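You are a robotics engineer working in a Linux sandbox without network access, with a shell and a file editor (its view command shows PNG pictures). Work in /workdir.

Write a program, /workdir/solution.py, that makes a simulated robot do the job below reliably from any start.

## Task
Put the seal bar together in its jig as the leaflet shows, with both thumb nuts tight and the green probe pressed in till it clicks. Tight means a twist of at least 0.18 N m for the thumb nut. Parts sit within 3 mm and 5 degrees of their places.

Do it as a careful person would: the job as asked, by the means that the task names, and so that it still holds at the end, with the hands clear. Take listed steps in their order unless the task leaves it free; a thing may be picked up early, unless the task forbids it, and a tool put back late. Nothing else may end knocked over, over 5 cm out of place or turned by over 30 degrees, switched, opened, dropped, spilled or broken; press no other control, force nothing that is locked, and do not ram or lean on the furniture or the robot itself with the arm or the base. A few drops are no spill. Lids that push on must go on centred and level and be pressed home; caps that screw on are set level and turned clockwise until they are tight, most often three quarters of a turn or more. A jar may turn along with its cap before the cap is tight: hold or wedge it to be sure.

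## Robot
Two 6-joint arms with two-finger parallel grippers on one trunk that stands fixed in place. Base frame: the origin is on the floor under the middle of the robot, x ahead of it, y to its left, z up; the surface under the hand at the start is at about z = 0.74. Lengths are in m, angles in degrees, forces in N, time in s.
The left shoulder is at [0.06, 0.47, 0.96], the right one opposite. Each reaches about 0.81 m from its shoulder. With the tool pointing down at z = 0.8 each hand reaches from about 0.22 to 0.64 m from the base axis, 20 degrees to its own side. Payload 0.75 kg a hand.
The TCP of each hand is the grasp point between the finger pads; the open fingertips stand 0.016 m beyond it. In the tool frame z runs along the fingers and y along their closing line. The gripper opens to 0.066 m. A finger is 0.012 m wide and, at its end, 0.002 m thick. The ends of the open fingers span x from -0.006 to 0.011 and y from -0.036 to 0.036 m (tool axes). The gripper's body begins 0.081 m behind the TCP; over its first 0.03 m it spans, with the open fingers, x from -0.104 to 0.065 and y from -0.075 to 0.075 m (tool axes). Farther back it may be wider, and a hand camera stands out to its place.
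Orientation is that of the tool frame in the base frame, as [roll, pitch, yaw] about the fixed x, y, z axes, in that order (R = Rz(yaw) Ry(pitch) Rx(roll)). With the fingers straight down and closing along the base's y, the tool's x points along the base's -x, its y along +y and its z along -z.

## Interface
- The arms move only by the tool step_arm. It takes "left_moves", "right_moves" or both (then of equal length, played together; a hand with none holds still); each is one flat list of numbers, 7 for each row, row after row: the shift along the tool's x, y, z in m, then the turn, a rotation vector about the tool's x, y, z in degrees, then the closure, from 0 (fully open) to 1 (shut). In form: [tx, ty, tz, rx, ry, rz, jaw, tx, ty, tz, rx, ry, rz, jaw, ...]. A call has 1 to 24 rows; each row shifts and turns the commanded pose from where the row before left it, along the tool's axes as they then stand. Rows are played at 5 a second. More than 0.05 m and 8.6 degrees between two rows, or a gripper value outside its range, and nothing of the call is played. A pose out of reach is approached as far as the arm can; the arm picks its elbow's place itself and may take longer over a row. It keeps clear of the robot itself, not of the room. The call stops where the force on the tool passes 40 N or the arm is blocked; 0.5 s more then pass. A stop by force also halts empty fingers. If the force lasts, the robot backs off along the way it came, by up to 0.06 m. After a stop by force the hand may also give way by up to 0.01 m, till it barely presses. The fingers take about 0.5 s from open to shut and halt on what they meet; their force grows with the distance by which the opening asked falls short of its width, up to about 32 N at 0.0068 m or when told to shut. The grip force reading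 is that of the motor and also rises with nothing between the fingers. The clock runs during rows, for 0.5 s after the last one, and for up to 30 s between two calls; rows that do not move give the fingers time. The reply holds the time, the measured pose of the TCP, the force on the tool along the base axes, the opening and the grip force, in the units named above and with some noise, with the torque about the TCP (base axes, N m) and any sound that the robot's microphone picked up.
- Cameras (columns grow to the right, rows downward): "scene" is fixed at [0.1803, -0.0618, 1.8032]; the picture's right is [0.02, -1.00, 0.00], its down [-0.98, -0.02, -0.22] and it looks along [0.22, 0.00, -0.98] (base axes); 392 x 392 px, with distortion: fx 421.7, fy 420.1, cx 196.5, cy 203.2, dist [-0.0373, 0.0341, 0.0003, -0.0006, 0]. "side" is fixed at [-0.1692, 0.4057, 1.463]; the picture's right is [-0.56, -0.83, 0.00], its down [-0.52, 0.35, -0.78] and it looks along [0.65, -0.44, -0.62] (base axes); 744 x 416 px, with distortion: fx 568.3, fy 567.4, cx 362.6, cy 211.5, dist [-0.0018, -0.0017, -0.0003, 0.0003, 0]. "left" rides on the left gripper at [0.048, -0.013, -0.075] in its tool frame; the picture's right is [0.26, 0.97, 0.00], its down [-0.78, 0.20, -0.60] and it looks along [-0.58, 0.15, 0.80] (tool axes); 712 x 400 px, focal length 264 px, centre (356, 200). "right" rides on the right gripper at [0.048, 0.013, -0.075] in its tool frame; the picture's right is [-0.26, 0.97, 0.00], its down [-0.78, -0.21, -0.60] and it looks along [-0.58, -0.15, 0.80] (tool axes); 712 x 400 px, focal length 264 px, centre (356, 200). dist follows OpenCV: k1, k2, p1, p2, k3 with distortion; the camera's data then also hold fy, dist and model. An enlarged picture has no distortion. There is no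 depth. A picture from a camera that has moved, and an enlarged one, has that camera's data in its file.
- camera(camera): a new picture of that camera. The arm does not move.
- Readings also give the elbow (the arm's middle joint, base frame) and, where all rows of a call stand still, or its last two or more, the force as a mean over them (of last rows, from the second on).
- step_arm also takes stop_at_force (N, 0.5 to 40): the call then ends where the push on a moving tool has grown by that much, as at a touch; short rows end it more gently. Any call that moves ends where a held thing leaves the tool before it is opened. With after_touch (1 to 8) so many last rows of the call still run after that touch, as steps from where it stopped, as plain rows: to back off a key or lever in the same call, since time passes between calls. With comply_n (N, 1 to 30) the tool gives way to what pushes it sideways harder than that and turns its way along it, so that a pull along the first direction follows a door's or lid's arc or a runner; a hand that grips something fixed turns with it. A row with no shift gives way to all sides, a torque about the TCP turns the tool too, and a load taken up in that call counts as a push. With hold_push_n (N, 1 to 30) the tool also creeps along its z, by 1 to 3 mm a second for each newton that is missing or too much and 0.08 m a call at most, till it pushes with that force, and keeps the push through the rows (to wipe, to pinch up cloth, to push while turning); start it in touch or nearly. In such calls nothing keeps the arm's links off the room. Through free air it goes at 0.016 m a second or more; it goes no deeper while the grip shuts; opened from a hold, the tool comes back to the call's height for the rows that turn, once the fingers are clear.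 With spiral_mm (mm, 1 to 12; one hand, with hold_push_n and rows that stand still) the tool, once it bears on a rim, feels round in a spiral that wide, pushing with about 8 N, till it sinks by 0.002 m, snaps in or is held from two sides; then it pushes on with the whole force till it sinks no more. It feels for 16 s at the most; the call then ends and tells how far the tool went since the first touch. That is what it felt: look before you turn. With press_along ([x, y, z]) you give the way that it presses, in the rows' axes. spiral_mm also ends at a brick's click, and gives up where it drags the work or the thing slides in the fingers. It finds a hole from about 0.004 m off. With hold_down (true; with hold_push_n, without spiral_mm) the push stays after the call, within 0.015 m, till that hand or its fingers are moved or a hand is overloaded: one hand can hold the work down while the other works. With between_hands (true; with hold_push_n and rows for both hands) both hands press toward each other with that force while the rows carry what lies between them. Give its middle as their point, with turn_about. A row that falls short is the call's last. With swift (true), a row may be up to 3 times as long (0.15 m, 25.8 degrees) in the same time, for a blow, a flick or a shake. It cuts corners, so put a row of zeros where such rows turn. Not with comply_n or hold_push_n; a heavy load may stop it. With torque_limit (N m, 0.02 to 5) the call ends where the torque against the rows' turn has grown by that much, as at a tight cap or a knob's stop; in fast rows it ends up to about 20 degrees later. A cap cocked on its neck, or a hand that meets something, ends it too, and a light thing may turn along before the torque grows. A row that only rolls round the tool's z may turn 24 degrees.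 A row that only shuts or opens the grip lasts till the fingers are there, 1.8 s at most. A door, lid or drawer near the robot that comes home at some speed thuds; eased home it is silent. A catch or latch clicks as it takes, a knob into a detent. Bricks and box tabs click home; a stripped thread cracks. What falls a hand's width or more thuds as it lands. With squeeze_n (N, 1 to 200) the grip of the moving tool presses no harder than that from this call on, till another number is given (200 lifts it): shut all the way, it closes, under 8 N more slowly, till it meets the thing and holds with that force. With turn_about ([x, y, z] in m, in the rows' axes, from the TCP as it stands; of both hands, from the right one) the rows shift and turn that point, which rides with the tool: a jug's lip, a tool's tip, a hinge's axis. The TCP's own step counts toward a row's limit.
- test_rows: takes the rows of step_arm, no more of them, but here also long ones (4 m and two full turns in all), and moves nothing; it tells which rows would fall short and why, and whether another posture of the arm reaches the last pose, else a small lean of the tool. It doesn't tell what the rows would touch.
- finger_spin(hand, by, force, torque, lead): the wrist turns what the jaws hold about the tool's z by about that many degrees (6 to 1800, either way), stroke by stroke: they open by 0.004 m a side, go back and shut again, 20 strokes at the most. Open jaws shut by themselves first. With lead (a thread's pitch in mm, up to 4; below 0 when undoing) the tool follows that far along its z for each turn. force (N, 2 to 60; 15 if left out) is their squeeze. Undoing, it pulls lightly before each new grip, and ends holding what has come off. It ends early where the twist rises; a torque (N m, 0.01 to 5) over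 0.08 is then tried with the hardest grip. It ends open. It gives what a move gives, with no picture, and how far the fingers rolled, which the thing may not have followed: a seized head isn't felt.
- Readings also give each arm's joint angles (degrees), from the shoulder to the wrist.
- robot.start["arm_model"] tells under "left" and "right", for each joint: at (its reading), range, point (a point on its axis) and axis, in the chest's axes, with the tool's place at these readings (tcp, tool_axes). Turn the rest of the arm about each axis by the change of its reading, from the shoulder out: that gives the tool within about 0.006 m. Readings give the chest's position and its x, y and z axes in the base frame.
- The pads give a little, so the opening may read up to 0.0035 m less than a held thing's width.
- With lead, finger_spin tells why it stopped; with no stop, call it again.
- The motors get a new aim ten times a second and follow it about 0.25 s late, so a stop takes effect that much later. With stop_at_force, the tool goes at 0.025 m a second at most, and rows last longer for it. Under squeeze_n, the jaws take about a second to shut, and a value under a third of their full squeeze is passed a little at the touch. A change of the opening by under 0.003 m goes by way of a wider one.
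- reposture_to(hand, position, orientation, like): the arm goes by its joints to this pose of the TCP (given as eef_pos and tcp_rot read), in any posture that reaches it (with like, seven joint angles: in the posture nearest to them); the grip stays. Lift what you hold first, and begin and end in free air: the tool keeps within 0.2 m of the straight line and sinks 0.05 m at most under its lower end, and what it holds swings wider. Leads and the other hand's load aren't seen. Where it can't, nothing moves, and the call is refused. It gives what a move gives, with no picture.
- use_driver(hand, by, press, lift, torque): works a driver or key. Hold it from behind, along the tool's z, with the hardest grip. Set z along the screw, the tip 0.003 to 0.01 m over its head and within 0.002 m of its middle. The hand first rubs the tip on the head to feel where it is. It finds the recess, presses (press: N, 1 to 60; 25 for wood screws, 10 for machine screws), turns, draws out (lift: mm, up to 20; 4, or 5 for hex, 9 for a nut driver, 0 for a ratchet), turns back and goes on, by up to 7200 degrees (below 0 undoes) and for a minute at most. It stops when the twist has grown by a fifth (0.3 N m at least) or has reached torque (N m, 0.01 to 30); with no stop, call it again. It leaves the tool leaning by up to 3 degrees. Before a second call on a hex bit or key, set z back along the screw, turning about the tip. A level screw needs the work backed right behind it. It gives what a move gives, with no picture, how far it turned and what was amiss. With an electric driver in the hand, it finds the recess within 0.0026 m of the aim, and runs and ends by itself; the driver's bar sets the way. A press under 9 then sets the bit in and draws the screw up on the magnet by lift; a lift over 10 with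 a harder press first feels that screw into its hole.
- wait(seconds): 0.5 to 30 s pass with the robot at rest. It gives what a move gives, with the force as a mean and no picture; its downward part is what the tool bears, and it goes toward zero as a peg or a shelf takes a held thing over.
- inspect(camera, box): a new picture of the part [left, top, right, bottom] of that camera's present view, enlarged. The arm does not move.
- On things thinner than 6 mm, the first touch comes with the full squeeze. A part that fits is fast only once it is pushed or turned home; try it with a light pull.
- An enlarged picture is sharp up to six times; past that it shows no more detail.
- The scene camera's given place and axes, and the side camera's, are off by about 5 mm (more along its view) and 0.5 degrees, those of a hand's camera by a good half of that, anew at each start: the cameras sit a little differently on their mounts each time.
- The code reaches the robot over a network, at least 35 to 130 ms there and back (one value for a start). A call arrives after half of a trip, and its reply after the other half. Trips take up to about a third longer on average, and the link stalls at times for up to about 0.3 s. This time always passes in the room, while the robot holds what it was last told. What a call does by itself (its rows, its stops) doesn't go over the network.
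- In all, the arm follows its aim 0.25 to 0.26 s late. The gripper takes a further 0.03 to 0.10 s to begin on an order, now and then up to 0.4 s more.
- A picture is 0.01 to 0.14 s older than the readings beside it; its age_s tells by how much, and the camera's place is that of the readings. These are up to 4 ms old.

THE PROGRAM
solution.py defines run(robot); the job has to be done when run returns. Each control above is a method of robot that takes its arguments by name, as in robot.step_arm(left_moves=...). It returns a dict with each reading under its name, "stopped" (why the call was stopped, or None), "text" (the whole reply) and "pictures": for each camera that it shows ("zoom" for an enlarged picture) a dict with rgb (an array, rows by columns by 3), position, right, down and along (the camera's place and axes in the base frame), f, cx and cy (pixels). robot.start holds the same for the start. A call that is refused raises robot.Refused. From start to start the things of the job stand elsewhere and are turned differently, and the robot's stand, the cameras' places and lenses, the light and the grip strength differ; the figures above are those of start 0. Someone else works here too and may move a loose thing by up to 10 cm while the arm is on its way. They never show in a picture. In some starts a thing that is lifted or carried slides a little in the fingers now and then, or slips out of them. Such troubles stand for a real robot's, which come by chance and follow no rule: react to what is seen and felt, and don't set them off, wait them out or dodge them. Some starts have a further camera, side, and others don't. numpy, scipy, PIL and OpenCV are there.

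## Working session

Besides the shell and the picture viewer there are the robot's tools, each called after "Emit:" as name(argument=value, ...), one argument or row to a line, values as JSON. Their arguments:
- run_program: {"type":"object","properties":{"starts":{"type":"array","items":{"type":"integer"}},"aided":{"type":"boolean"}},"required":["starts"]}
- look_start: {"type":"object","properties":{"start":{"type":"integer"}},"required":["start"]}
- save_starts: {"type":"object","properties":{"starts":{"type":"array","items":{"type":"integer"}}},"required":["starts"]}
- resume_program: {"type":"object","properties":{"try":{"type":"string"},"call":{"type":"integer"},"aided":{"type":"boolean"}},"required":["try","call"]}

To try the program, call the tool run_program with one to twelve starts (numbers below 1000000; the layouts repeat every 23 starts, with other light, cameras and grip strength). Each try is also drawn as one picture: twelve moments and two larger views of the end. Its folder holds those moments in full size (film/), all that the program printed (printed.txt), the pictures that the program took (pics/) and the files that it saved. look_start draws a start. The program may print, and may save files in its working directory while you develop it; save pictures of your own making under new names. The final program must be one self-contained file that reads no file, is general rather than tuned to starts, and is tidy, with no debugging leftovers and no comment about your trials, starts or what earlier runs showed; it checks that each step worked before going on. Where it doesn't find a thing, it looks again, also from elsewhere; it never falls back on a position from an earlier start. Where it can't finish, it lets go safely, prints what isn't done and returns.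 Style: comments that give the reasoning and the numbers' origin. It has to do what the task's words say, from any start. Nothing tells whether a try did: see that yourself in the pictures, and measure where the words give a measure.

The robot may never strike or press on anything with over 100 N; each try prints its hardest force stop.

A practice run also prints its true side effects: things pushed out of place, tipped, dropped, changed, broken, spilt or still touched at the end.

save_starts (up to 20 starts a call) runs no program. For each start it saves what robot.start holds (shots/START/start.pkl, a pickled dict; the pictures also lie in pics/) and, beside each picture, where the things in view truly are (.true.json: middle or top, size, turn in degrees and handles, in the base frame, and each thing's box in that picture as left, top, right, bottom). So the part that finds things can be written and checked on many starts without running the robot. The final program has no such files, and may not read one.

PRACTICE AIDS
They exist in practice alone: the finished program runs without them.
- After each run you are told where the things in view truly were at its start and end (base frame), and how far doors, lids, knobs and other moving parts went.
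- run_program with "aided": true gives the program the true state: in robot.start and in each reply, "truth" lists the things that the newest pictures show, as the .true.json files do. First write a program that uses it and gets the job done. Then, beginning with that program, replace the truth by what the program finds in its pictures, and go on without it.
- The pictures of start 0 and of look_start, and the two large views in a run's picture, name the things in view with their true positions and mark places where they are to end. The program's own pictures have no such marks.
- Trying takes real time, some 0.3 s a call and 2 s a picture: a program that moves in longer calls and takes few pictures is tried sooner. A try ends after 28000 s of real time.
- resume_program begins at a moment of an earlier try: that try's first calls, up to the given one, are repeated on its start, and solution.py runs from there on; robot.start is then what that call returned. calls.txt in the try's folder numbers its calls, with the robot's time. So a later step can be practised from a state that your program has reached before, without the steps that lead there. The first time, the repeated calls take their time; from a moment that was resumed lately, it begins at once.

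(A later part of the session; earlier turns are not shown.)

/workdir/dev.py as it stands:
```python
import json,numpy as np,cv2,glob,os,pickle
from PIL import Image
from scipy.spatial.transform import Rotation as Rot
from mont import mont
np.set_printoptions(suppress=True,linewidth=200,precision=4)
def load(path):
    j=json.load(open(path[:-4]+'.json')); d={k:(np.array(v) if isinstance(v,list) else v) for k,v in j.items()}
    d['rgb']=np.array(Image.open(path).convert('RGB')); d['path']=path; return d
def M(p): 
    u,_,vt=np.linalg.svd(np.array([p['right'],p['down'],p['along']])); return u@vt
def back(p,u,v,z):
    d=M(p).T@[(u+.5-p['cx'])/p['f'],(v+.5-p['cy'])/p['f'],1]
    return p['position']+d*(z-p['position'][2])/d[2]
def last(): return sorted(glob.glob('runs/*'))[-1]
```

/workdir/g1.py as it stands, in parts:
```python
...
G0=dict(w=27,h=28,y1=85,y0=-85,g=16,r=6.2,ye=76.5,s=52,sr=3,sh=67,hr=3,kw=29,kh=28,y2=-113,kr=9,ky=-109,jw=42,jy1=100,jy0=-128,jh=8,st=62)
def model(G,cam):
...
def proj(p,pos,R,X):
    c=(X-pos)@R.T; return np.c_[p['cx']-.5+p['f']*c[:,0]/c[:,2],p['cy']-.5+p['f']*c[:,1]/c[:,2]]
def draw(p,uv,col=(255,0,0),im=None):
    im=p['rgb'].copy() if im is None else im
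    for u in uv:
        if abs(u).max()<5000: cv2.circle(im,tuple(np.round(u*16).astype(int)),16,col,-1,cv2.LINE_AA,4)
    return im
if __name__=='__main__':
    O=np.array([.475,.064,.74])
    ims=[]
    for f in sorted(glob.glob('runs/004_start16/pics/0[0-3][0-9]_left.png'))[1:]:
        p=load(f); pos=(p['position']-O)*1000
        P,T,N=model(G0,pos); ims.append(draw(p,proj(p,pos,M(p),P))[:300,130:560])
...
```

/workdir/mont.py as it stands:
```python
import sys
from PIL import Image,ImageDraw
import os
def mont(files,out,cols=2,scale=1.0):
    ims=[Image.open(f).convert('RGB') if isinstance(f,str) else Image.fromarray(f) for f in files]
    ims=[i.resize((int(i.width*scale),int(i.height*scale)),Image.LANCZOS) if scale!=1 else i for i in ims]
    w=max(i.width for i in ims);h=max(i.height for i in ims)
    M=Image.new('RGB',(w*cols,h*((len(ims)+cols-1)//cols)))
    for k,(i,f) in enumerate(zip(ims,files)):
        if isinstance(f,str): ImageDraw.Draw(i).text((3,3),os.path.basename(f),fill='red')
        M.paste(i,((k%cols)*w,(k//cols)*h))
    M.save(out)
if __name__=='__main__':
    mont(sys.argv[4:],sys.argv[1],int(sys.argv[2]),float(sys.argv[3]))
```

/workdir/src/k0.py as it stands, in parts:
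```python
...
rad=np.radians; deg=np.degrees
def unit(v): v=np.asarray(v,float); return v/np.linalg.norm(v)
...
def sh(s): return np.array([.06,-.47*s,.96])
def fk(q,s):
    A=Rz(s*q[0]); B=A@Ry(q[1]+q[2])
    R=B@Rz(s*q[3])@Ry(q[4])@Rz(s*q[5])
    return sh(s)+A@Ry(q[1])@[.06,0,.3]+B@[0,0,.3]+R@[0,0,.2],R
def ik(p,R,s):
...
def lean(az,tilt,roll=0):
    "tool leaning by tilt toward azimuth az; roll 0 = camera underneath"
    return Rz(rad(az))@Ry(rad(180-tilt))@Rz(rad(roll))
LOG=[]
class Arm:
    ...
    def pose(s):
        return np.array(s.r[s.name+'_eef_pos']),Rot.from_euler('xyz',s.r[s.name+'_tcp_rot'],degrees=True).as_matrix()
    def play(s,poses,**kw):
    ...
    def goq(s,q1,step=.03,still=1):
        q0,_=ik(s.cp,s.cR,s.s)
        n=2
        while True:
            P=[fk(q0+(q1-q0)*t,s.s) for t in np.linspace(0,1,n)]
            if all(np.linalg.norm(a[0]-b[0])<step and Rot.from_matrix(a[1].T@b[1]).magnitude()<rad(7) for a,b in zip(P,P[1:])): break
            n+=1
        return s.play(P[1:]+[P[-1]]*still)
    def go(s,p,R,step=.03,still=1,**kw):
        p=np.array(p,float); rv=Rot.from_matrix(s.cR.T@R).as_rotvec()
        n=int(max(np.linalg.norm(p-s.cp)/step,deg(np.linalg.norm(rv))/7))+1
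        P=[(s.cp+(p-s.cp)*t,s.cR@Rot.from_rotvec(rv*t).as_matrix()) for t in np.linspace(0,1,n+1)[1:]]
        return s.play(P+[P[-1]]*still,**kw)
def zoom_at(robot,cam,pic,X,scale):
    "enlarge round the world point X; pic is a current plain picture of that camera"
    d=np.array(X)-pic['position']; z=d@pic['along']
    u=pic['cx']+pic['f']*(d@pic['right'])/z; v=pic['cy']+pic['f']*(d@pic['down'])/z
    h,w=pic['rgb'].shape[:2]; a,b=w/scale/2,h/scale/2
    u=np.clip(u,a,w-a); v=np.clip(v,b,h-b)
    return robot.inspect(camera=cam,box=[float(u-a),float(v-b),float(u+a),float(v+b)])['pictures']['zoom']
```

```bash
cd /workdir; cat > g2.py <<'EOF'
from g1 import *
BLUE,BRASS,BROWN,GREEN,LIGHT,DARK=range(6)
def lab(rgb):
    im=cv2.GaussianBlur(rgb.astype(np.float32),(0,0),.8)+8
    return np.log(im.mean(2)),np.log(im[...,0]/im[...,2]),np.log(im[...,1]/np.sqrt(im[...,0]*im[...,2]))
def table(rgb):
    l,a,b=lab(rgb); m=(a<-.25)&(l>np.log(50)); return [np.median(x[m]) for x in(l,a,b)]
def labels(rgb,t):
    l,a,b=[x-y for x,y in zip(lab(rgb),t)]
    L=np.where(l>-.1,LIGHT,DARK); L[(a<.22)&(l>-.7)]=BLUE; L[(a>.85)]=BROWN; L[(a>.8)&(b>.11)]=BRASS; L[(b>.28)&(a<.7)]=GREEN
    return L
def patches():
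    P=[];C=[]
    for y in np.linspace(-82,82,22):
        for x in np.linspace(-24,24,5): P.append([x,y,28]);C.append(BRASS)
    for y in np.linspace(-110,-88,4):
        for x in np.linspace(-26,26,6): P.append([x,y,28]);C.append(DARK)
    for y in np.linspace(-124,96,24):
        for x in(-39,39): P.append([x,y,8]);C.append(LIGHT)
        for x in(-50,50): P.append([x,y,0]);C.append(BLUE)
    for x in np.linspace(-38,38,8):
        for y in(-124,96): P.append([x,y,8]);C.append(LIGHT)
        if abs(x)>14:
            for y in(-136,108): P.append([x,y,0]);C.append(BLUE)
    return np.array(P,float),np.array(C)
def moved(pos,R,x,piv):
    Q=Rot.from_rotvec(x[3:]).as_matrix(); return piv+Q@(pos-piv)+x[:3],R@Q.T
def coarse(p,pos,R,t):
    L=labels(p['rgb'],t); P,C=patches(); rng=np.random.default_rng(0)
    d=P-pos; hid=np.zeros(len(P),bool)
    for s in np.linspace(.005,.3,60):
        X=P-d*s; hid|=(abs(X[:,0])<27)&(X[:,1]<85)&(X[:,1]>-113)&(X[:,2]<27.5)
    P,C=P[~hid],C[~hid]
    sig=np.r_[[8]*3,[.05]*3]; mu=np.zeros(6); cov=np.diag(sig**2)
    for blur in(6,6,5,4,3,3,2,2,1.5,1.5,1,1,1,1):
        m=np.stack([cv2.GaussianBlur(((L==c)+.4*(L==DARK)*(c!=DARK)).astype(np.float32),(0,0),blur) for c in range(6)])
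        x=rng.multivariate_normal(mu,cov,1500); Q=Rot.from_rotvec(x[:,3:]).as_matrix()
        Y=np.einsum('nji,npj->npi',Q,P[None]-x[:,None,:3])-pos; c=Y@R.T
        u=np.round(p['cx']-.5+p['f']*c[...,0]/c[...,2]).astype(int);v=np.round(p['cy']-.5+p['f']*c[...,1]/c[...,2]).astype(int)
        ok=(u>=0)&(v>=0)&(u<L.shape[1])&(v<L.shape[0])&(c[...,2]>0)
        sc=np.where(ok,m[C[None],v*ok,u*ok],.6).sum(1)-.5*((x/sig)**2).sum(1)
        e=x[np.argsort(-sc)[:100]]; mu=e.mean(0); cov=np.cov(e.T)*1.3
    return moved(pos,R,mu,np.zeros(3))
def search(p,uv,n,rng):
    s=np.arange(-rng-2,rng+3); t=np.c_[-n[:,1],n[:,0]]
    prof=0
    for k in(-1.5,0,1.5):
        q=(uv[:,None]+s[None,:,None]*n[:,None]+k*t[:,None]).astype(np.float32)
        prof=prof+cv2.remap(p['f32'],q[...,0],q[...,1],cv2.INTER_LINEAR,borderMode=cv2.BORDER_REPLICATE)/3
    g=np.linalg.norm(prof[:,2:]-prof[:,:-2],axis=2)
    pk=(g[:,1:-1]>=g[:,2:])&(g[:,1:-1]>g[:,:-2])&(g[:,1:-1]>10)
    sc=pk*np.sqrt(g[:,1:-1])*np.exp(-.5*(s[2:-2]/(rng*.6))**2); k=sc.argmax(1); i=np.arange(len(k))
    a,b,c=g[i,k],g[i,k+1],g[i,k+2]
    h,w=p['rgb'].shape[:2]
    return s[2:-2][k]+.5*(a-c)/np.minimum(a-2*b+c,-1e-6),(sc.max(1)>0)&(uv[:,0]>5)&(uv[:,1]>5)&(uv[:,0]<w-5)&(uv[:,1]<h-5)
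def match(p,pos,R,G,rng):
    P,T,N=model(G,pos); uv=proj(p,pos,R,P); t=proj(p,pos,R,P+T*.1)-uv; t/=np.linalg.norm(t,axis=1)[:,None]; n=np.c_[-t[:,1],t[:,0]]
    d,ok=search(p,uv,n,rng); return uv+n*d[:,None],n,ok&(((P-pos)@R[2])>10)
def res(p,pos,R,G,m):
    P,T,N=model(G,pos); return ((proj(p,pos,R,P)-m[0])*m[1]).sum(1)[m[2]]
def refine(ps,pos,R,G,rngs=(6,4,3,2,2)):
    for rng in rngs:
        ms=[match(p,pos,R,G,int(rng*max(1,p['f']/400 if p['f']<1000 else 1))) for p in ps]
        r=least_squares(lambda x:np.concatenate([res(p,*moved(pos,R,x,np.zeros(3)),G,m) for p,m in zip(ps,ms)]+[x/np.r_[[8]*3,[.05]*3]]),np.zeros(6),loss='cauchy',f_scale=rng/4,x_scale=np.r_[[1]*3,[.01]*3])
        pos,R=moved(pos,R,r.x,np.zeros(3))
    return pos,R
if __name__=='__main__':
    O=np.array([.475,.064,.74]); V=[]; G=dict(G0)
    for f in sorted(glob.glob('runs/004_start16/pics/0[0-3][0-9]_left.png'))[1:]:
        p=load(f); z=load(f[:-12]+'%03d_zoom.png'%(int(f[-12:-9])+1)); ps=[p,z]
        for q in ps: q['f32']=q['rgb'].astype(np.float32)
        pos=(p['position']-O)*1000
        pos,R=coarse(p,pos,M(p),table(p['rgb'])); pos,R=refine(ps,pos,R,G); V.append([ps,pos,R])
    keys=[k for k in G if k not in('h','kw','sh','jw','jy1','jy0','jh','st')]
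    for it in range(4):
        ms=[[match(p,pos,R,G,3) for p in ps] for ps,pos,R in V]
        def f(x):
            g=dict(G); g.update({k:G[k]+x[i] for i,k in enumerate(keys)}); o=[[(g['y1']-g['y2']-198)*100,(g['y1']+g['y0'])*100]]
            for j,(ps,pos,R) in enumerate(V):
                a,b=moved(pos,R,x[len(keys)+6*j:][:6]*[1,1,1,.01,.01,.01],np.zeros(3))
                P=model(g,a)[0]
                o+=[((proj(p,a,b,P)-m[0])*m[1]).sum(1)[m[2]] for p,m in zip(ps,ms[j])]
            return np.concatenate(o)
        r=least_squares(f,np.zeros(len(keys)+6*len(V)),loss='cauchy',f_scale=.5,max_nfev=4)
        G.update({k:G[k]+r.x[i] for i,k in enumerate(keys)})
        for j,v in enumerate(V): v[1:]=moved(v[1],v[2],r.x[len(keys)+6*j:][:6]*[1,1,1,.01,.01,.01],np.zeros(3))
        print({k:round(float(G[k]),2) for k in keys},np.median(abs(r.fun)))
    mont([draw(ps[1],proj(ps[1],pos,R,model(G,pos)[0])) for ps,pos,R in V[:4]+V[-2:]],'v/a.png',2)
    for ps,pos,R in V:
        p=ps[0]; print(p['path'][-12:],(pos-(p['position']-O)*1000).round(1),np.degrees(Rot.from_matrix(R.T@M(p)).as_rotvec()).round(2))
    pickle.dump([(ps[0]['path'],pos,R) for ps,pos,R in V],open('v/poses.pkl','wb'))
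EOF
time python3 g2.py
```

```text
{'w': 27.0, 'y1': 85.05, 'y0': -85.05, 'g': 15.98, 'r': 6.47, 'ye': 76.64, 's': 51.97, 'sr': 2.93, 'hr': 2.83, 'kh': 27.94, 'y2': -112.95, 'kr': 9.04, 'ky': -108.72} 0.22152631076434912
{'w': 27.09, 'y1': 85.13, 'y0': -85.13, 'g': 16.04, 'r': 6.5, 'ye': 77.23, 's': 52.07, 'sr': 2.92, 'hr': 2.82, 'kh': 27.92, 'y2': -112.87, 'kr': 9.07, 'ky': -106.35} 0.18005773721673587
{'w': 27.09, 'y1': 85.16, 'y0': -85.16, 'g': 16.04, 'r': 6.5, 'ye': 77.28, 's': 52.07, 'sr': 2.92, 'hr': 2.82, 'kh': 27.82, 'y2': -112.84, 'kr': 9.07, 'ky': -106.61} 0.17045403053104655
{'w': 27.1, 'y1': 85.15, 'y0': -85.15, 'g': 16.04, 'r': 6.5, 'ye': 77.29, 's': 52.09, 'sr': 2.92, 'hr': 2.82, 'kh': 27.81, 'y2': -112.85, 'kr': 9.07, 'ky': -106.63} 0.16695952988525367
004_left.png [ 3.9  4.6 12.2] [-3.12  3.82  5.03]
007_left.png [ 2.9  6.  11.3] [-2.7   4.47  6.06]
011_left.png [-11.2   1.6  -3.1] [-3.26 -1.44  6.87]
014_left.png [2.5 9.8 8.6] [-3.99  4.3   5.8 ]
018_left.png [0.4 7.5 7.3] [-3.5   3.84  5.52]
021_left.png [ 3.7  8.8 10.5] [-3.42  4.79  5.63]
025_left.png [1.2 4.5 9.6] [-3.2   4.05  6.07]
028_left.png [ 4.6  4.6 11.5] [-3.43  3.86  6.  ]
032_left.png [5.5 0.2 9.8] [-1.97  3.11  6.32]
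035_left.png [14.3 14.3 13.6] [-4.15  5.01  5.62]
038_left.png [ 9.4 10.7 12.7] [-3.89  4.44  5.33]
real	0m39.292s
user	0m40.262s
sys	0m0.483s
```

View /workdir/v/a.png

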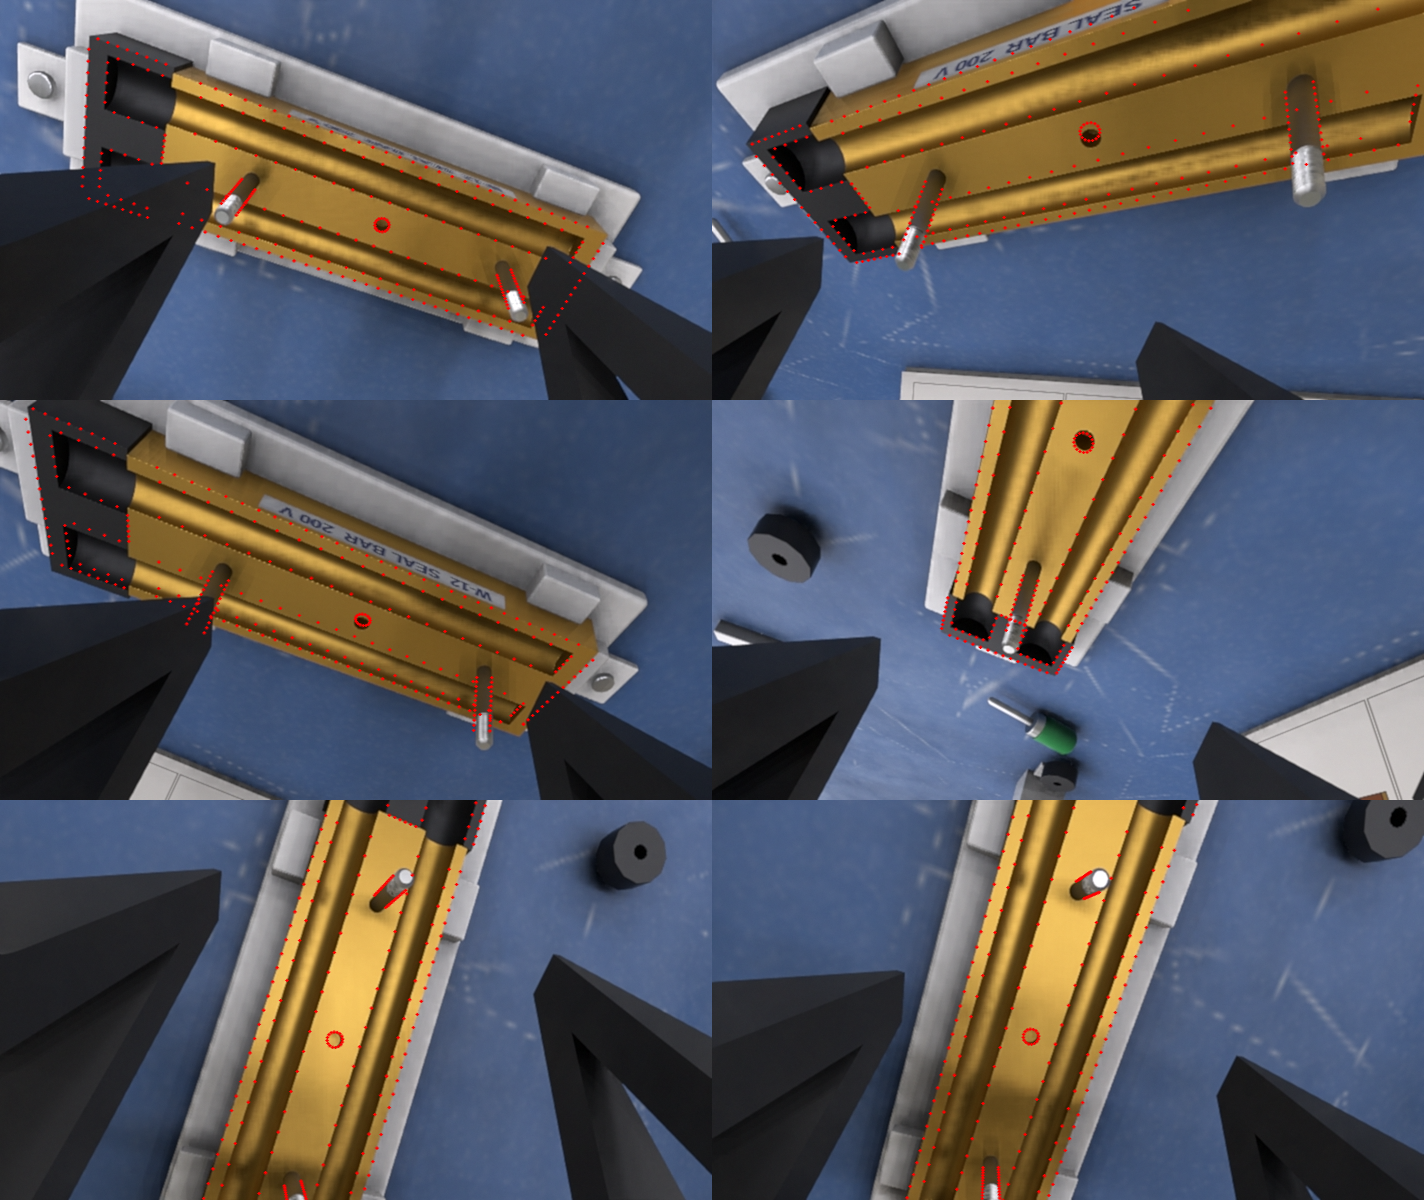

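```bash
cd /workdir
python3 - <<'EOF'
from dev import *
exec(open('src/k0.py').read())
L=pickle.load(open('runs/004_start16/log.pkl','rb'))
prev=None
for n,cp,cR,r in L:
    s=1 if n=='right' else -1
    p=np.array(r[n+'_eef_pos']);R=Rot.from_euler('xyz',r[n+'_tcp_rot'],degrees=True).as_matrix()
    qc=ik(cp,cR,s)[0];q=ik(p,R,s)[0]
    print(n,deg(q).round(0),'meas-cmd',deg(q-qc).round(2),'move',None if prev is None else deg(qc-prev).round(0),((p-cp)*1000).round(1))
    prev=qc
O=np.array([.475,.064,.74])
for f,pos,R in pickle.load(open('v/poses.pkl','rb')):
    p=load(f); Q=R.T@M(p)
    Rt=M(p).T@np.array([[.26,.97,0],[-.78,.2,-.6],[-.58,.15,.8]])
    arm=Rt@[.048,-.013,-.075]
    print((pos/1000+O-Q@arm-(p['position']-arm))*1000)
EOF
```

```text
right [ 22.  -7. 110.   1.  77.  22.] meas-cmd [-0.37 -0.05  0.51  0.97 -0.52 -0.28] move None [-1.   1.  -2.3]
left [48. 51. 44. -1. 86. 47.] meas-cmd [ 0.09 -0.13  0.49 -0.54  0.22 -0.06] move [ 25.  58. -66.  -0.   8.  25.] [-1.   2.5 -1.3]
left [48. 32. 87. -4. 32.  6.] meas-cmd [-0.35  1.45 -0.37 -0.86  0.26  0.8 ] move [  1. -20.  44.  -3. -54. -42.] [  3.    4.3 -12.5]
left [ 55.  37.  74. -20.  59.  64.] meas-cmd [-0.29  0.12  0.18 -0.78  0.3   0.22] move [  8.   6. -14. -16.  28.  59.] [ 3.   4.7 -1.6]
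left [ 35.  38.  75.  30.  53. -70.] meas-cmd [ 0.1   0.05 -0.5  -1.22  0.42  1.  ] move [ -21.    1.    2.   50.   -6. -135.] [1.1 1.1 0.6]
left [ 40.  45.  58.   7.  72. -52.] meas-cmd [-0.22  0.24 -0.32 -0.54  0.4  -0.03] move [  6.   7. -18. -23.  18.  19.] [ 2.3  3.1 -1. ]
left [ 38.  44.  67.  34.  52. -69.] meas-cmd [ 0.26  1.73 -0.92 -1.16  0.42  0.67] move [ -2.  -2.  11.  27. -20. -18.] [ -1.1   0.1 -14.4]
left [47. 44. 62. -1. 66.  2.] meas-cmd [-0.43  1.89 -0.53 -0.45  0.76 -0.43] move [ 10.  -1.  -5. -36.  14.  73.] [  2.    6.3 -16.2]
left [47. 44. 62. -1. 66. 63.] meas-cmd [-0.35  1.76 -0.58 -0.88  0.48 -0.14] move [ 0.  0.  0.  0.  0. 60.] [  3.4   5.6 -14.4]
left [ 47.  44.  62.  -1.  66. 123.] meas-cmd [-0.3   1.7  -0.72 -0.6   0.44 -0.24] move [ 0.  0.  0.  0.  0. 60.] [  3.    4.  -13.1]
left [ 36.  42.  72.  35.  51. 108.] meas-cmd [ 0.13  1.72 -1.11 -1.24  0.4   0.95] move [-11.  -2.  10.  37. -15. -16.] [  0.8   0.5 -12.9]
left [ 41.  47.  54.  11.  69. 128.] meas-cmd [-0.25  0.04  0.39 -0.6  -0.03 -0.02] move [  5.   7. -19. -25.  19.  22.] [ 1.8  4.4 -3. ]
left [ 41.  46.  44.  11.  82. 131.] meas-cmd [-0.21  1.03  1.66 -0.5  -0.69 -0.44] move [  0.  -2. -12.  -1.  14.   3.] [  0.2   5.1 -20.1]
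left [ 14. -10. 113.  -0.  77.  14.] meas-cmd [ 0.32  0.19  0.08 -0.   -0.27  0.32] move [ -28.  -55.   71.  -11.   -5. -118.] [ 0.3 -1.8 -1.4]
[-2.4555  4.371   8.479 ]
[ 3.9572 10.9042  8.1447]
[-11.8879   7.0415  -2.2553]
[ 7.4794  8.5727 12.9178]
[ 1.9128  4.8311 10.0444]
[ 8.8723  8.1628 14.1346]
[-0.4028  5.9462  7.7982]
[-2.3314  5.1825  7.1224]
[-3.3364 -2.0758  8.1581]
[ 7.1538  6.1642 15.5568]
[ 0.6057  3.3234 12.3493]
```

```bash
cd /workdir; cat > src/x2.py <<'EOF'
def run(robot):
    L=Arm(robot,'left'); R=Arm(robot,'right')
    for A,p,az,t in((L,[.50,.15,.92],-35,35),(R,[.40,-.30,.88],25,0)):
        q0,d=ik(np.array(p),lean(az,t),A.s); A.goq(q0)
        print(A.name,deg(q0).round(0),d)
        st=rad([.15,.35,.35,.25,.2,.3])
        def show(tag,qc):
            q=ik(*A.pose(),A.s)[0]; print(tag,deg(qc-q0).round(2),deg(q-q0).round(2),A.r[A.name+'_contact_force'])
        show('start',q0)
        for k in [2,4,6,7,'w','w',6,5,4,3,2,1,0,-1,-2,'w','w',1,'w','w',3,4,5,6]:
            if k=='w': A.r=robot.wait(seconds=2)
            else: qc=q0+st*k; A.play([fk(qc,A.s)])
            show(k,qc)
        for amp in(1,-1):
            A.play([fk(q0+st*amp*5*(-1)**(i//2)*(1-(i//2)/8),A.s) for i in range(18)]); show('dither',q0)
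EOF
cat src/k0.py src/x2.py > solution.py
```

```text
(no output)
```

Emit:
run_program(
  starts=[16],
)

```text
start 16: the program crashed; ended at 32 s after 26 calls; force stops 0; side effects: none; picture: runs/005_start16/film.png
truly, at the start (base frame, m): cartridge heater middle [0.469, 0.34, 0.76], turned -90.0 degrees; cartridge heater middle [0.523, 0.34, 0.76], turned -90.0 degrees; heater clamp middle [0.363, 0.286, 0.748], turned -100.0 degrees; insulating plate middle [0.594, -0.333, 0.745], turned -141.0 degrees; thumb nut middle [0.369, -0.054, 0.749], turned 130.0 degrees; thumb nut middle [0.552, -0.191, 0.749], turned -13.0 degrees; temperature probe middle [0.512, -0.133, 0.749], turned 73.0 degrees; seal bar middle [0.475, 0.05, 0.778], turned -90.0 degrees; leaflet middle [0.754, 0.082, 0.873], turned -101.0 degrees; parts bin middle [0.775, 0.51, 0.802], turned -87.0 degrees
truly, at the end (base frame, m): cartridge heater middle [0.469, 0.34, 0.76], turned -90.0 degrees; cartridge heater middle [0.523, 0.34, 0.76], turned -90.0 degrees; heater clamp middle [0.363, 0.286, 0.748], turned -100.0 degrees; insulating plate middle [0.594, -0.333, 0.745], turned -141.0 degrees; thumb nut middle [0.369, -0.054, 0.749], turned 130.0 degrees; thumb nut middle [0.552, -0.191, 0.749], turned -13.0 degrees; temperature probe middle [0.512, -0.133, 0.749], turned 73.0 degrees; seal bar middle [0.475, 0.05, 0.778], turned -90.0 degrees; leaflet middle [0.754, 0.082, 0.873], turned -101.0 degrees
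 [0.85 2.24 2.14 0.97 1.53 2.58] [0.0, 0.1, 2.6]
6 [0.9 2.1 2.1 1.5 1.2 1.8] [0.86 2.27 2.08 0.66 1.58 2.6 ] [-1.9, 1.9, 0.7]
5 [0.75 1.75 1.75 1.25 1.   1.5 ] [0.86 2.27 2.06 0.52 1.53 2.09] [-1.9, 1.3, -1.6]
4 [0.6 1.4 1.4 1.  0.8 1.2] [0.88 2.26 1.37 0.21 1.55 2.02] [-2.0, 1.1, -2.8]
3 [0.45 1.05 1.05 0.75 0.6  0.9 ] [ 0.85  2.24  1.   -0.44  1.37  2.01] [-0.2, -1.4, -3.5]
2 [0.3 0.7 0.7 0.5 0.4 0.6] [ 0.69  1.76  0.87 -0.14  1.07  1.08] [1.1, -2.0, -3.1]
1 [0.15 0.35 0.35 0.25 0.2  0.3 ] [ 0.62  1.45  0.79 -0.62  0.68  0.85] [0.1, -0.4, -3.8]
0 [0. 0. 0. 0. 0. 0.] [ 0.43  1.31  0.17 -0.92  0.64  0.51] [-1.0, 0.4, -4.3]
-1 [-0.15 -0.35 -0.35 -0.25 -0.2  -0.3 ] [ 0.02  0.72  0.07 -0.59  0.01 -0.37] [2.4, -1.9, -3.8]
-2 [-0.3 -0.7 -0.7 -0.5 -0.4 -0.6] [-0.05  0.42 -0.09 -1.02 -0.23 -0.28] [0.5, -0.9, -3.5]
w [-0.3 -0.7 -0.7 -0.5 -0.4 -0.6] [-0.12  0.37 -0.2  -1.03 -0.27 -0.41] [1.8, -0.9, -3.9]
w [-0.3 -0.7 -0.7 -0.5 -0.4 -0.6] [-0.13  0.25 -0.14 -1.02 -0.41 -0.43] [1.6, -1.2, -3.5]
1 [0.15 0.35 0.35 0.25 0.2  0.3 ] [-0.12  0.24  0.16 -0.52  0.12  0.7 ] [1.3, -2.2, 2.1]
w [0.15 0.35 0.35 0.25 0.2  0.3 ] [-0.14  0.28  0.17 -0.18  0.25  0.46] [1.7, -1.4, 0.6]
w [0.15 0.35 0.35 0.25 0.2  0.3 ] [-0.13  0.28  0.29 -0.2   0.14  0.49] [1.3, -1.5, 0.3]
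3 [0.45 1.05 1.05 0.75 0.6  0.9 ] [0.07 0.64 0.59 0.34 0.76 0.79] [0.1, 0.0, 2.8]
4 [0.6 1.4 1.4 1.  0.8 1.2] [ 0.46  1.14  0.74 -0.01  1.21  1.78] [0.7, -0.6, 2.8]
5 [0.75 1.75 1.75 1.25 1.   1.5 ] [0.41 1.48 1.17 0.46 1.43 1.44] [0.8, -0.3, 3.3]
6 [0.9 2.1 2.1 1.5 1.2 1.8] [0.54 1.59 1.78 0.6  1.38 2.15] [0.8, 0.3, 2.4]
Traceback (most recent call last):
  File "solution.py", line 81, in run
    A.play([fk(q0+st*amp*5*(-1)**(i//2)*(1-(i//2)/8),A.s) for i in range(18)]); show('dither',q0)
    ~~~~~~^^^^^^^^^^^^^^^^^^^^^^^^^^^^^^^^^^^^^^^^^^^^^^^^^^^^^^^^^^^^^^^^^^^^
  File "solution.py", line 42, in play
    s.r=s.robot.step_arm(**{s.name+'_moves':[float(x) for x in rows]},**kw)
        ~~~~~~~~~~~~~~~~^^^^^^^^^^^^^^^^^^^^^^^^^^^^^^^^^^^^^^^^^^^^^^^^^^^
Refused: row 3 steps farther than a row can; nothing moved
```

```bash
cd /workdir; d=$(ls -d runs/* | tail -1); head -32 $d/printed.txt
```

```text
left [36. 21. 96. -2. 28.  2.] 0.4468667651941225
start [0. 0. 0. 0. 0. 0.] [-0.36 -0.31  0.09 -0.25 -0.08  0.09] [1.0, -0.8, 3.6]
2 [0.3 0.7 0.7 0.5 0.4 0.6] [-0.1   0.63  0.31 -0.35  0.57  0.49] [-0.5, 1.5, 1.3]
4 [0.6 1.4 1.4 1.  0.8 1.2] [ 0.41  1.05  1.01 -0.15  1.03  1.7 ] [1.3, 0.4, 3.2]
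6 [0.9 2.1 2.1 1.5 1.2 1.8] [0.58 1.85 1.73 1.09 1.35 1.67] [-0.8, 0.1, 2.2]
7 [1.05 2.45 2.45 1.75 1.4  2.1 ] [0.85 2.15 1.95 0.64 1.63 2.77] [0.4, -1.9, 2.2]
w [1.05 2.45 2.45 1.75 1.4  2.1 ] [0.86 2.24 2.03 0.87 1.65 2.76] [-0.5, 0.7, 3.7]
w [1.05 2.45 2.45 1.75 1.4  2.1 ] [0.85 2.24 2.14 0.97 1.53 2.58] [0.0, 0.1, 2.6]
6 [0.9 2.1 2.1 1.5 1.2 1.8] [0.86 2.27 2.08 0.66 1.58 2.6 ] [-1.9, 1.9, 0.7]
5 [0.75 1.75 1.75 1.25 1.   1.5 ] [0.86 2.27 2.06 0.52 1.53 2.09] [-1.9, 1.3, -1.6]
4 [0.6 1.4 1.4 1.  0.8 1.2] [0.88 2.26 1.37 0.21 1.55 2.02] [-2.0, 1.1, -2.8]
3 [0.45 1.05 1.05 0.75 0.6  0.9 ] [ 0.85  2.24  1.   -0.44  1.37  2.01] [-0.2, -1.4, -3.5]
2 [0.3 0.7 0.7 0.5 0.4 0.6] [ 0.69  1.76  0.87 -0.14  1.07  1.08] [1.1, -2.0, -3.1]
1 [0.15 0.35 0.35 0.25 0.2  0.3 ] [ 0.62  1.45  0.79 -0.62  0.68  0.85] [0.1, -0.4, -3.8]
0 [0. 0. 0. 0. 0. 0.] [ 0.43  1.31  0.17 -0.92  0.64  0.51] [-1.0, 0.4, -4.3]
-1 [-0.15 -0.35 -0.35 -0.25 -0.2  -0.3 ] [ 0.02  0.72  0.07 -0.59  0.01 -0.37] [2.4, -1.9, -3.8]
-2 [-0.3 -0.7 -0.7 -0.5 -0.4 -0.6] [-0.05  0.42 -0.09 -1.02 -0.23 -0.28] [0.5, -0.9, -3.5]
w [-0.3 -0.7 -0.7 -0.5 -0.4 -0.6] [-0.12  0.37 -0.2  -1.03 -0.27 -0.41] [1.8, -0.9, -3.9]
w [-0.3 -0.7 -0.7 -0.5 -0.4 -0.6] [-0.13  0.25 -0.14 -1.02 -0.41 -0.43] [1.6, -1.2, -3.5]
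1 [0.15 0.35 0.35 0.25 0.2  0.3 ] [-0.12  0.24  0.16 -0.52  0.12  0.7 ] [1.3, -2.2, 2.1]
w [0.15 0.35 0.35 0.25 0.2  0.3 ] [-0.14  0.28  0.17 -0.18  0.25  0.46] [1.7, -1.4, 0.6]
w [0.15 0.35 0.35 0.25 0.2  0.3 ] [-0.13  0.28  0.29 -0.2   0.14  0.49] [1.3, -1.5, 0.3]
3 [0.45 1.05 1.05 0.75 0.6  0.9 ] [0.07 0.64 0.59 0.34 0.76 0.79] [0.1, 0.0, 2.8]
4 [0.6 1.4 1.4 1.  0.8 1.2] [ 0.46  1.14  0.74 -0.01  1.21  1.78] [0.7, -0.6, 2.8]
5 [0.75 1.75 1.75 1.25 1.   1.5 ] [0.41 1.48 1.17 0.46 1.43 1.44] [0.8, -0.3, 3.3]
6 [0.9 2.1 2.1 1.5 1.2 1.8] [0.54 1.59 1.78 0.6  1.38 2.15] [0.8, 0.3, 2.4]
Traceback (most recent call last):
  File "solution.py", line 81, in run
```

```bash
cd /workdir; cat > src/x3.py <<'EOF'
def run(robot):
    L=Arm(robot,'left'); R=Arm(robot,'right')
    b=[t for t in robot.start['truth'] if t['name']=='seal bar'][0]['centre']
    bar=np.array([b[0],b[1],.77])
    park=lambda A:A.goq(ik(np.array([.33,-.42*A.s,1.0]),lean(0,0),A.s)[0])
    rng=np.random.default_rng(1)
    park(L);park(R)
    pic=robot.camera(camera='scene')['pictures']['scene']; zoom_at(robot,'scene',pic,bar,4)
    for A in(L,R):
        az0=deg(np.arctan2(*(bar-sh(A.s))[1::-1])); C=[]
        while len(C)<14:
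            Rm=lean(az0+rng.uniform(-60,60),rng.uniform(0,60),rng.uniform(-170,170))
            dist=rng.uniform(.17,.3) if len(C)<10 else rng.uniform(.3,.45)
            p=bar-Rm@(unit([-.3+rng.uniform(-.15,.15),-.1*A.s+rng.uniform(-.3,.3),.95])*dist+[.048,.013*A.s,-.075])
            q,d=ik(p,Rm,A.s)
            low=min((p+Rm@[x,y,z])[2] for x in(-.11,.07) for y in(-.075,.075) for z in(-.08,-.12))
            if d<.59 and d>.25 and p[2]>.875 and low>.87 and abs(q[3])<rad(100) and rad(15)<q[4]<rad(115) and abs(q[5])<rad(170) and .25<p[0]<b[0]+.02: C.append(q)
        C.sort(key=lambda q:q[5])
        for q in C:
            A.go(A.cp+[0,0,.03],A.cR,still=0) if A.cp[2]<.92 and ik(A.cp+[0,0,.03],A.cR,A.s)[1]<.6 else 0
            A.goq(q,still=3); robot.camera(camera=A.name); robot.inspect(camera=A.name,box=[178,0,534,200])
        A.go(A.cp+[-.03,0,.05],A.cR); park(A)
        for j in(1,.75,.5,.25,0):
            A.jaw=j; A.play([(A.cp,A.cR)]*4); robot.camera(camera=A.name); robot.inspect(camera=A.name,box=[237,90,475,224]); print(A.name,j,A.r[A.name+'_finger_gap'])
    for roll in(0,90,170):
        R.goq(ik(np.array([.5,-.2,.98]),lean(35,90,roll),1)[0]+[0,0,0,0,0,0] if roll==0 else np.r_[ik(R.cp,R.cR,1)[0][:5],rad(roll)],still=3)
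        zoom_at(robot,'scene',pic,R.cp-R.cR[:,2]*.08,3)
    pickle.dump(LOG,open('log.pkl','wb'))
EOF
cat src/k0.py src/x3.py > solution.py
```

```text
(no output)
```

Emit:
run_program(
  starts=[0,11,16],
  aided=true,
)

```text
start 0: the program ran to its end; ended at 174 s after 149 calls; force stops 0; side effects: none; picture: runs/006_start0/film.png
truly, at the start (base frame, m): cartridge heater middle [0.519, 0.24, 0.76], turned -90.0 degrees; cartridge heater middle [0.573, 0.24, 0.76], turned -90.0 degrees; heater clamp middle [0.365, 0.161, 0.748], turned 90.0 degrees; insulating plate middle [0.452, -0.414, 0.752], turned 1.0 degrees; thumb nut middle [0.601, -0.049, 0.749], turned 179.0 degrees; thumb nut middle [0.355, -0.15, 0.749], turned 122.0 degrees; temperature probe middle [0.501, -0.273, 0.749], turned 144.0 degrees; seal bar middle [0.525, -0.05, 0.778], turned -90.0 degrees
truly, at the end (base frame, m): cartridge heater middle [0.519, 0.24, 0.76], turned -90.0 degrees; cartridge heater middle [0.573, 0.24, 0.76], turned -90.0 degrees; heater clamp middle [0.365, 0.161, 0.748], turned 90.0 degrees; insulating plate middle [0.452, -0.414, 0.752], turned 1.0 degrees; thumb nut middle [0.601, -0.049, 0.749], turned 179.0 degrees; thumb nut middle [0.355, -0.15, 0.749], turned 122.0 degrees; temperature probe middle [0.501, -0.273, 0.749], turned 144.0 degrees; seal bar middle [0.525, -0.05, 0.778], turned -90.0 degrees; leaflet middle [0.748, -0.096, 0.873], turned -86.0 degrees
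left 1 0.0003
left 0.75 0.016
left 0.5 0.0331
left 0.25 0.0489
left 0 0.066
right 1 0.0001
right 0.75 0.0161
right 0.5 0.0327
right 0.25 0.0493
right 0 0.066

start 11: the program ran to its end; ended at 178 s after 147 calls; force stops 0; side effects: none; picture: runs/006_start11/film.png
truly, at the start (base frame, m): cartridge heater middle [0.519, 0.29, 0.76], turned -90.0 degrees; cartridge heater middle [0.573, 0.29, 0.76], turned -90.0 degrees; heater clamp middle [0.385, 0.335, 0.748], turned -100.0 degrees; insulating plate middle [0.368, -0.104, 0.745], turned 88.0 degrees; thumb nut middle [0.59, 0.082, 0.749], turned 152.0 degrees; thumb nut middle [0.449, -0.104, 0.749], turned 125.0 degrees; temperature probe middle [0.58, -0.146, 0.749], turned -43.0 degrees; seal bar middle [0.525, 0.0, 0.778], turned -90.0 degrees
truly, at the end (base frame, m): cartridge heater middle [0.519, 0.29, 0.76], turned -90.0 degrees; cartridge heater middle [0.573, 0.29, 0.76], turned -90.0 degrees; heater clamp middle [0.385, 0.335, 0.748], turned -100.0 degrees; insulating plate middle [0.368, -0.104, 0.745], turned 88.0 degrees; thumb nut middle [0.59, 0.082, 0.749], turned 152.0 degrees; thumb nut middle [0.449, -0.104, 0.749], turned 125.0 degrees; temperature probe middle [0.58, -0.146, 0.749], turned -43.0 degrees; seal bar middle [0.525, 0.0, 0.778], turned -90.0 degrees; leaflet middle [0.741, 0.041, 0.873], turned -94.0 degrees
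left 1 0.0
left 0.75 0.0161
left 0.5 0.033
left 0.25 0.0489
left 0 0.0663
right 1 0.0001
right 0.75 0.016
right 0.5 0.0331
right 0.25 0.0492
right 0 0.0661

start 16: the program ran to its end; ended at 166 s after 146 calls; force stops 0; side effects: none; picture: runs/006_start16/film.png
truly, at the start (base frame, m): cartridge heater middle [0.469, 0.34, 0.76], turned -90.0 degrees; cartridge heater middle [0.523, 0.34, 0.76], turned -90.0 degrees; heater clamp middle [0.363, 0.286, 0.748], turned -100.0 degrees; insulating plate middle [0.594, -0.333, 0.745], turned -141.0 degrees; thumb nut middle [0.369, -0.054, 0.749], turned 130.0 degrees; thumb nut middle [0.552, -0.191, 0.749], turned -13.0 degrees; temperature probe middle [0.512, -0.133, 0.749], turned 73.0 degrees; seal bar middle [0.475, 0.05, 0.778], turned -90.0 degrees; leaflet middle [0.754, 0.082, 0.873], turned -101.0 degrees; parts bin middle [0.775, 0.51, 0.802], turned -87.0 degrees
truly, at the end (base frame, m): cartridge heater middle [0.469, 0.34, 0.76], turned -90.0 degrees; cartridge heater middle [0.523, 0.34, 0.76], turned -90.0 degrees; heater clamp middle [0.363, 0.286, 0.748], turned -100.0 degrees; insulating plate middle [0.594, -0.333, 0.745], turned -141.0 degrees; thumb nut middle [0.369, -0.054, 0.749], turned 130.0 degrees; thumb nut middle [0.552, -0.191, 0.749], turned -13.0 degrees; temperature probe middle [0.512, -0.133, 0.749], turned 73.0 degrees; seal bar middle [0.475, 0.05, 0.778], turned -90.0 degrees; leaflet middle [0.754, 0.082, 0.873], turned -101.0 degrees
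left 1 0.0
left 0.75 0.016
left 0.5 0.033
left 0.25 0.0489
left 0 0.066
right 1 0.0
right 0.75 0.0162
right 0.5 0.0328
right 0.25 0.049
right 0 0.0658
```

```bash
cd /workdir; ls runs; for d in $(ls -d runs/* | tail -3); do ls $d/pics/*zoom.png | tail -3; done
```

```text
002_start0
003_start0
004_start16
005_start16
006_start0
006_start11
006_start16
runs/006_start0/pics/166_zoom.png
runs/006_start0/pics/170_zoom.png
runs/006_start0/pics/172_zoom.png
runs/006_start11/pics/165_zoom.png
runs/006_start11/pics/169_zoom.png
runs/006_start11/pics/171_zoom.png
runs/006_start16/pics/163_zoom.png
runs/006_start16/pics/167_zoom.png
runs/006_start16/pics/169_zoom.png
```

```bash
cd /workdir; d=runs/006_start11/pics; ls $d/*.png | tail -14 | tr '\n' ' '; python3 mont.py v/a.png 3 1.3 $d/{165,169,171}_zoom.png; f=($(ls $d/*.png | tail -13 | head -10)); python3 mont.py v/b.png 2 1 ${f[0]} ${f[1]} ${f[4]} ${f[5]} ${f[8]} ${f[9]}
```

```text
runs/006_start11/pics/143_zoom.png runs/006_start11/pics/148_right.png runs/006_start11/pics/149_zoom.png runs/006_start11/pics/151_right.png runs/006_start11/pics/152_zoom.png runs/006_start11/pics/154_right.png runs/006_start11/pics/155_zoom.png runs/006_start11/pics/157_right.png runs/006_start11/pics/158_zoom.png runs/006_start11/pics/160_right.png runs/006_start11/pics/161_zoom.png runs/006_start11/pics/165_zoom.png runs/006_start11/pics/169_zoom.png runs/006_start11/pics/171_zoom.png 
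```

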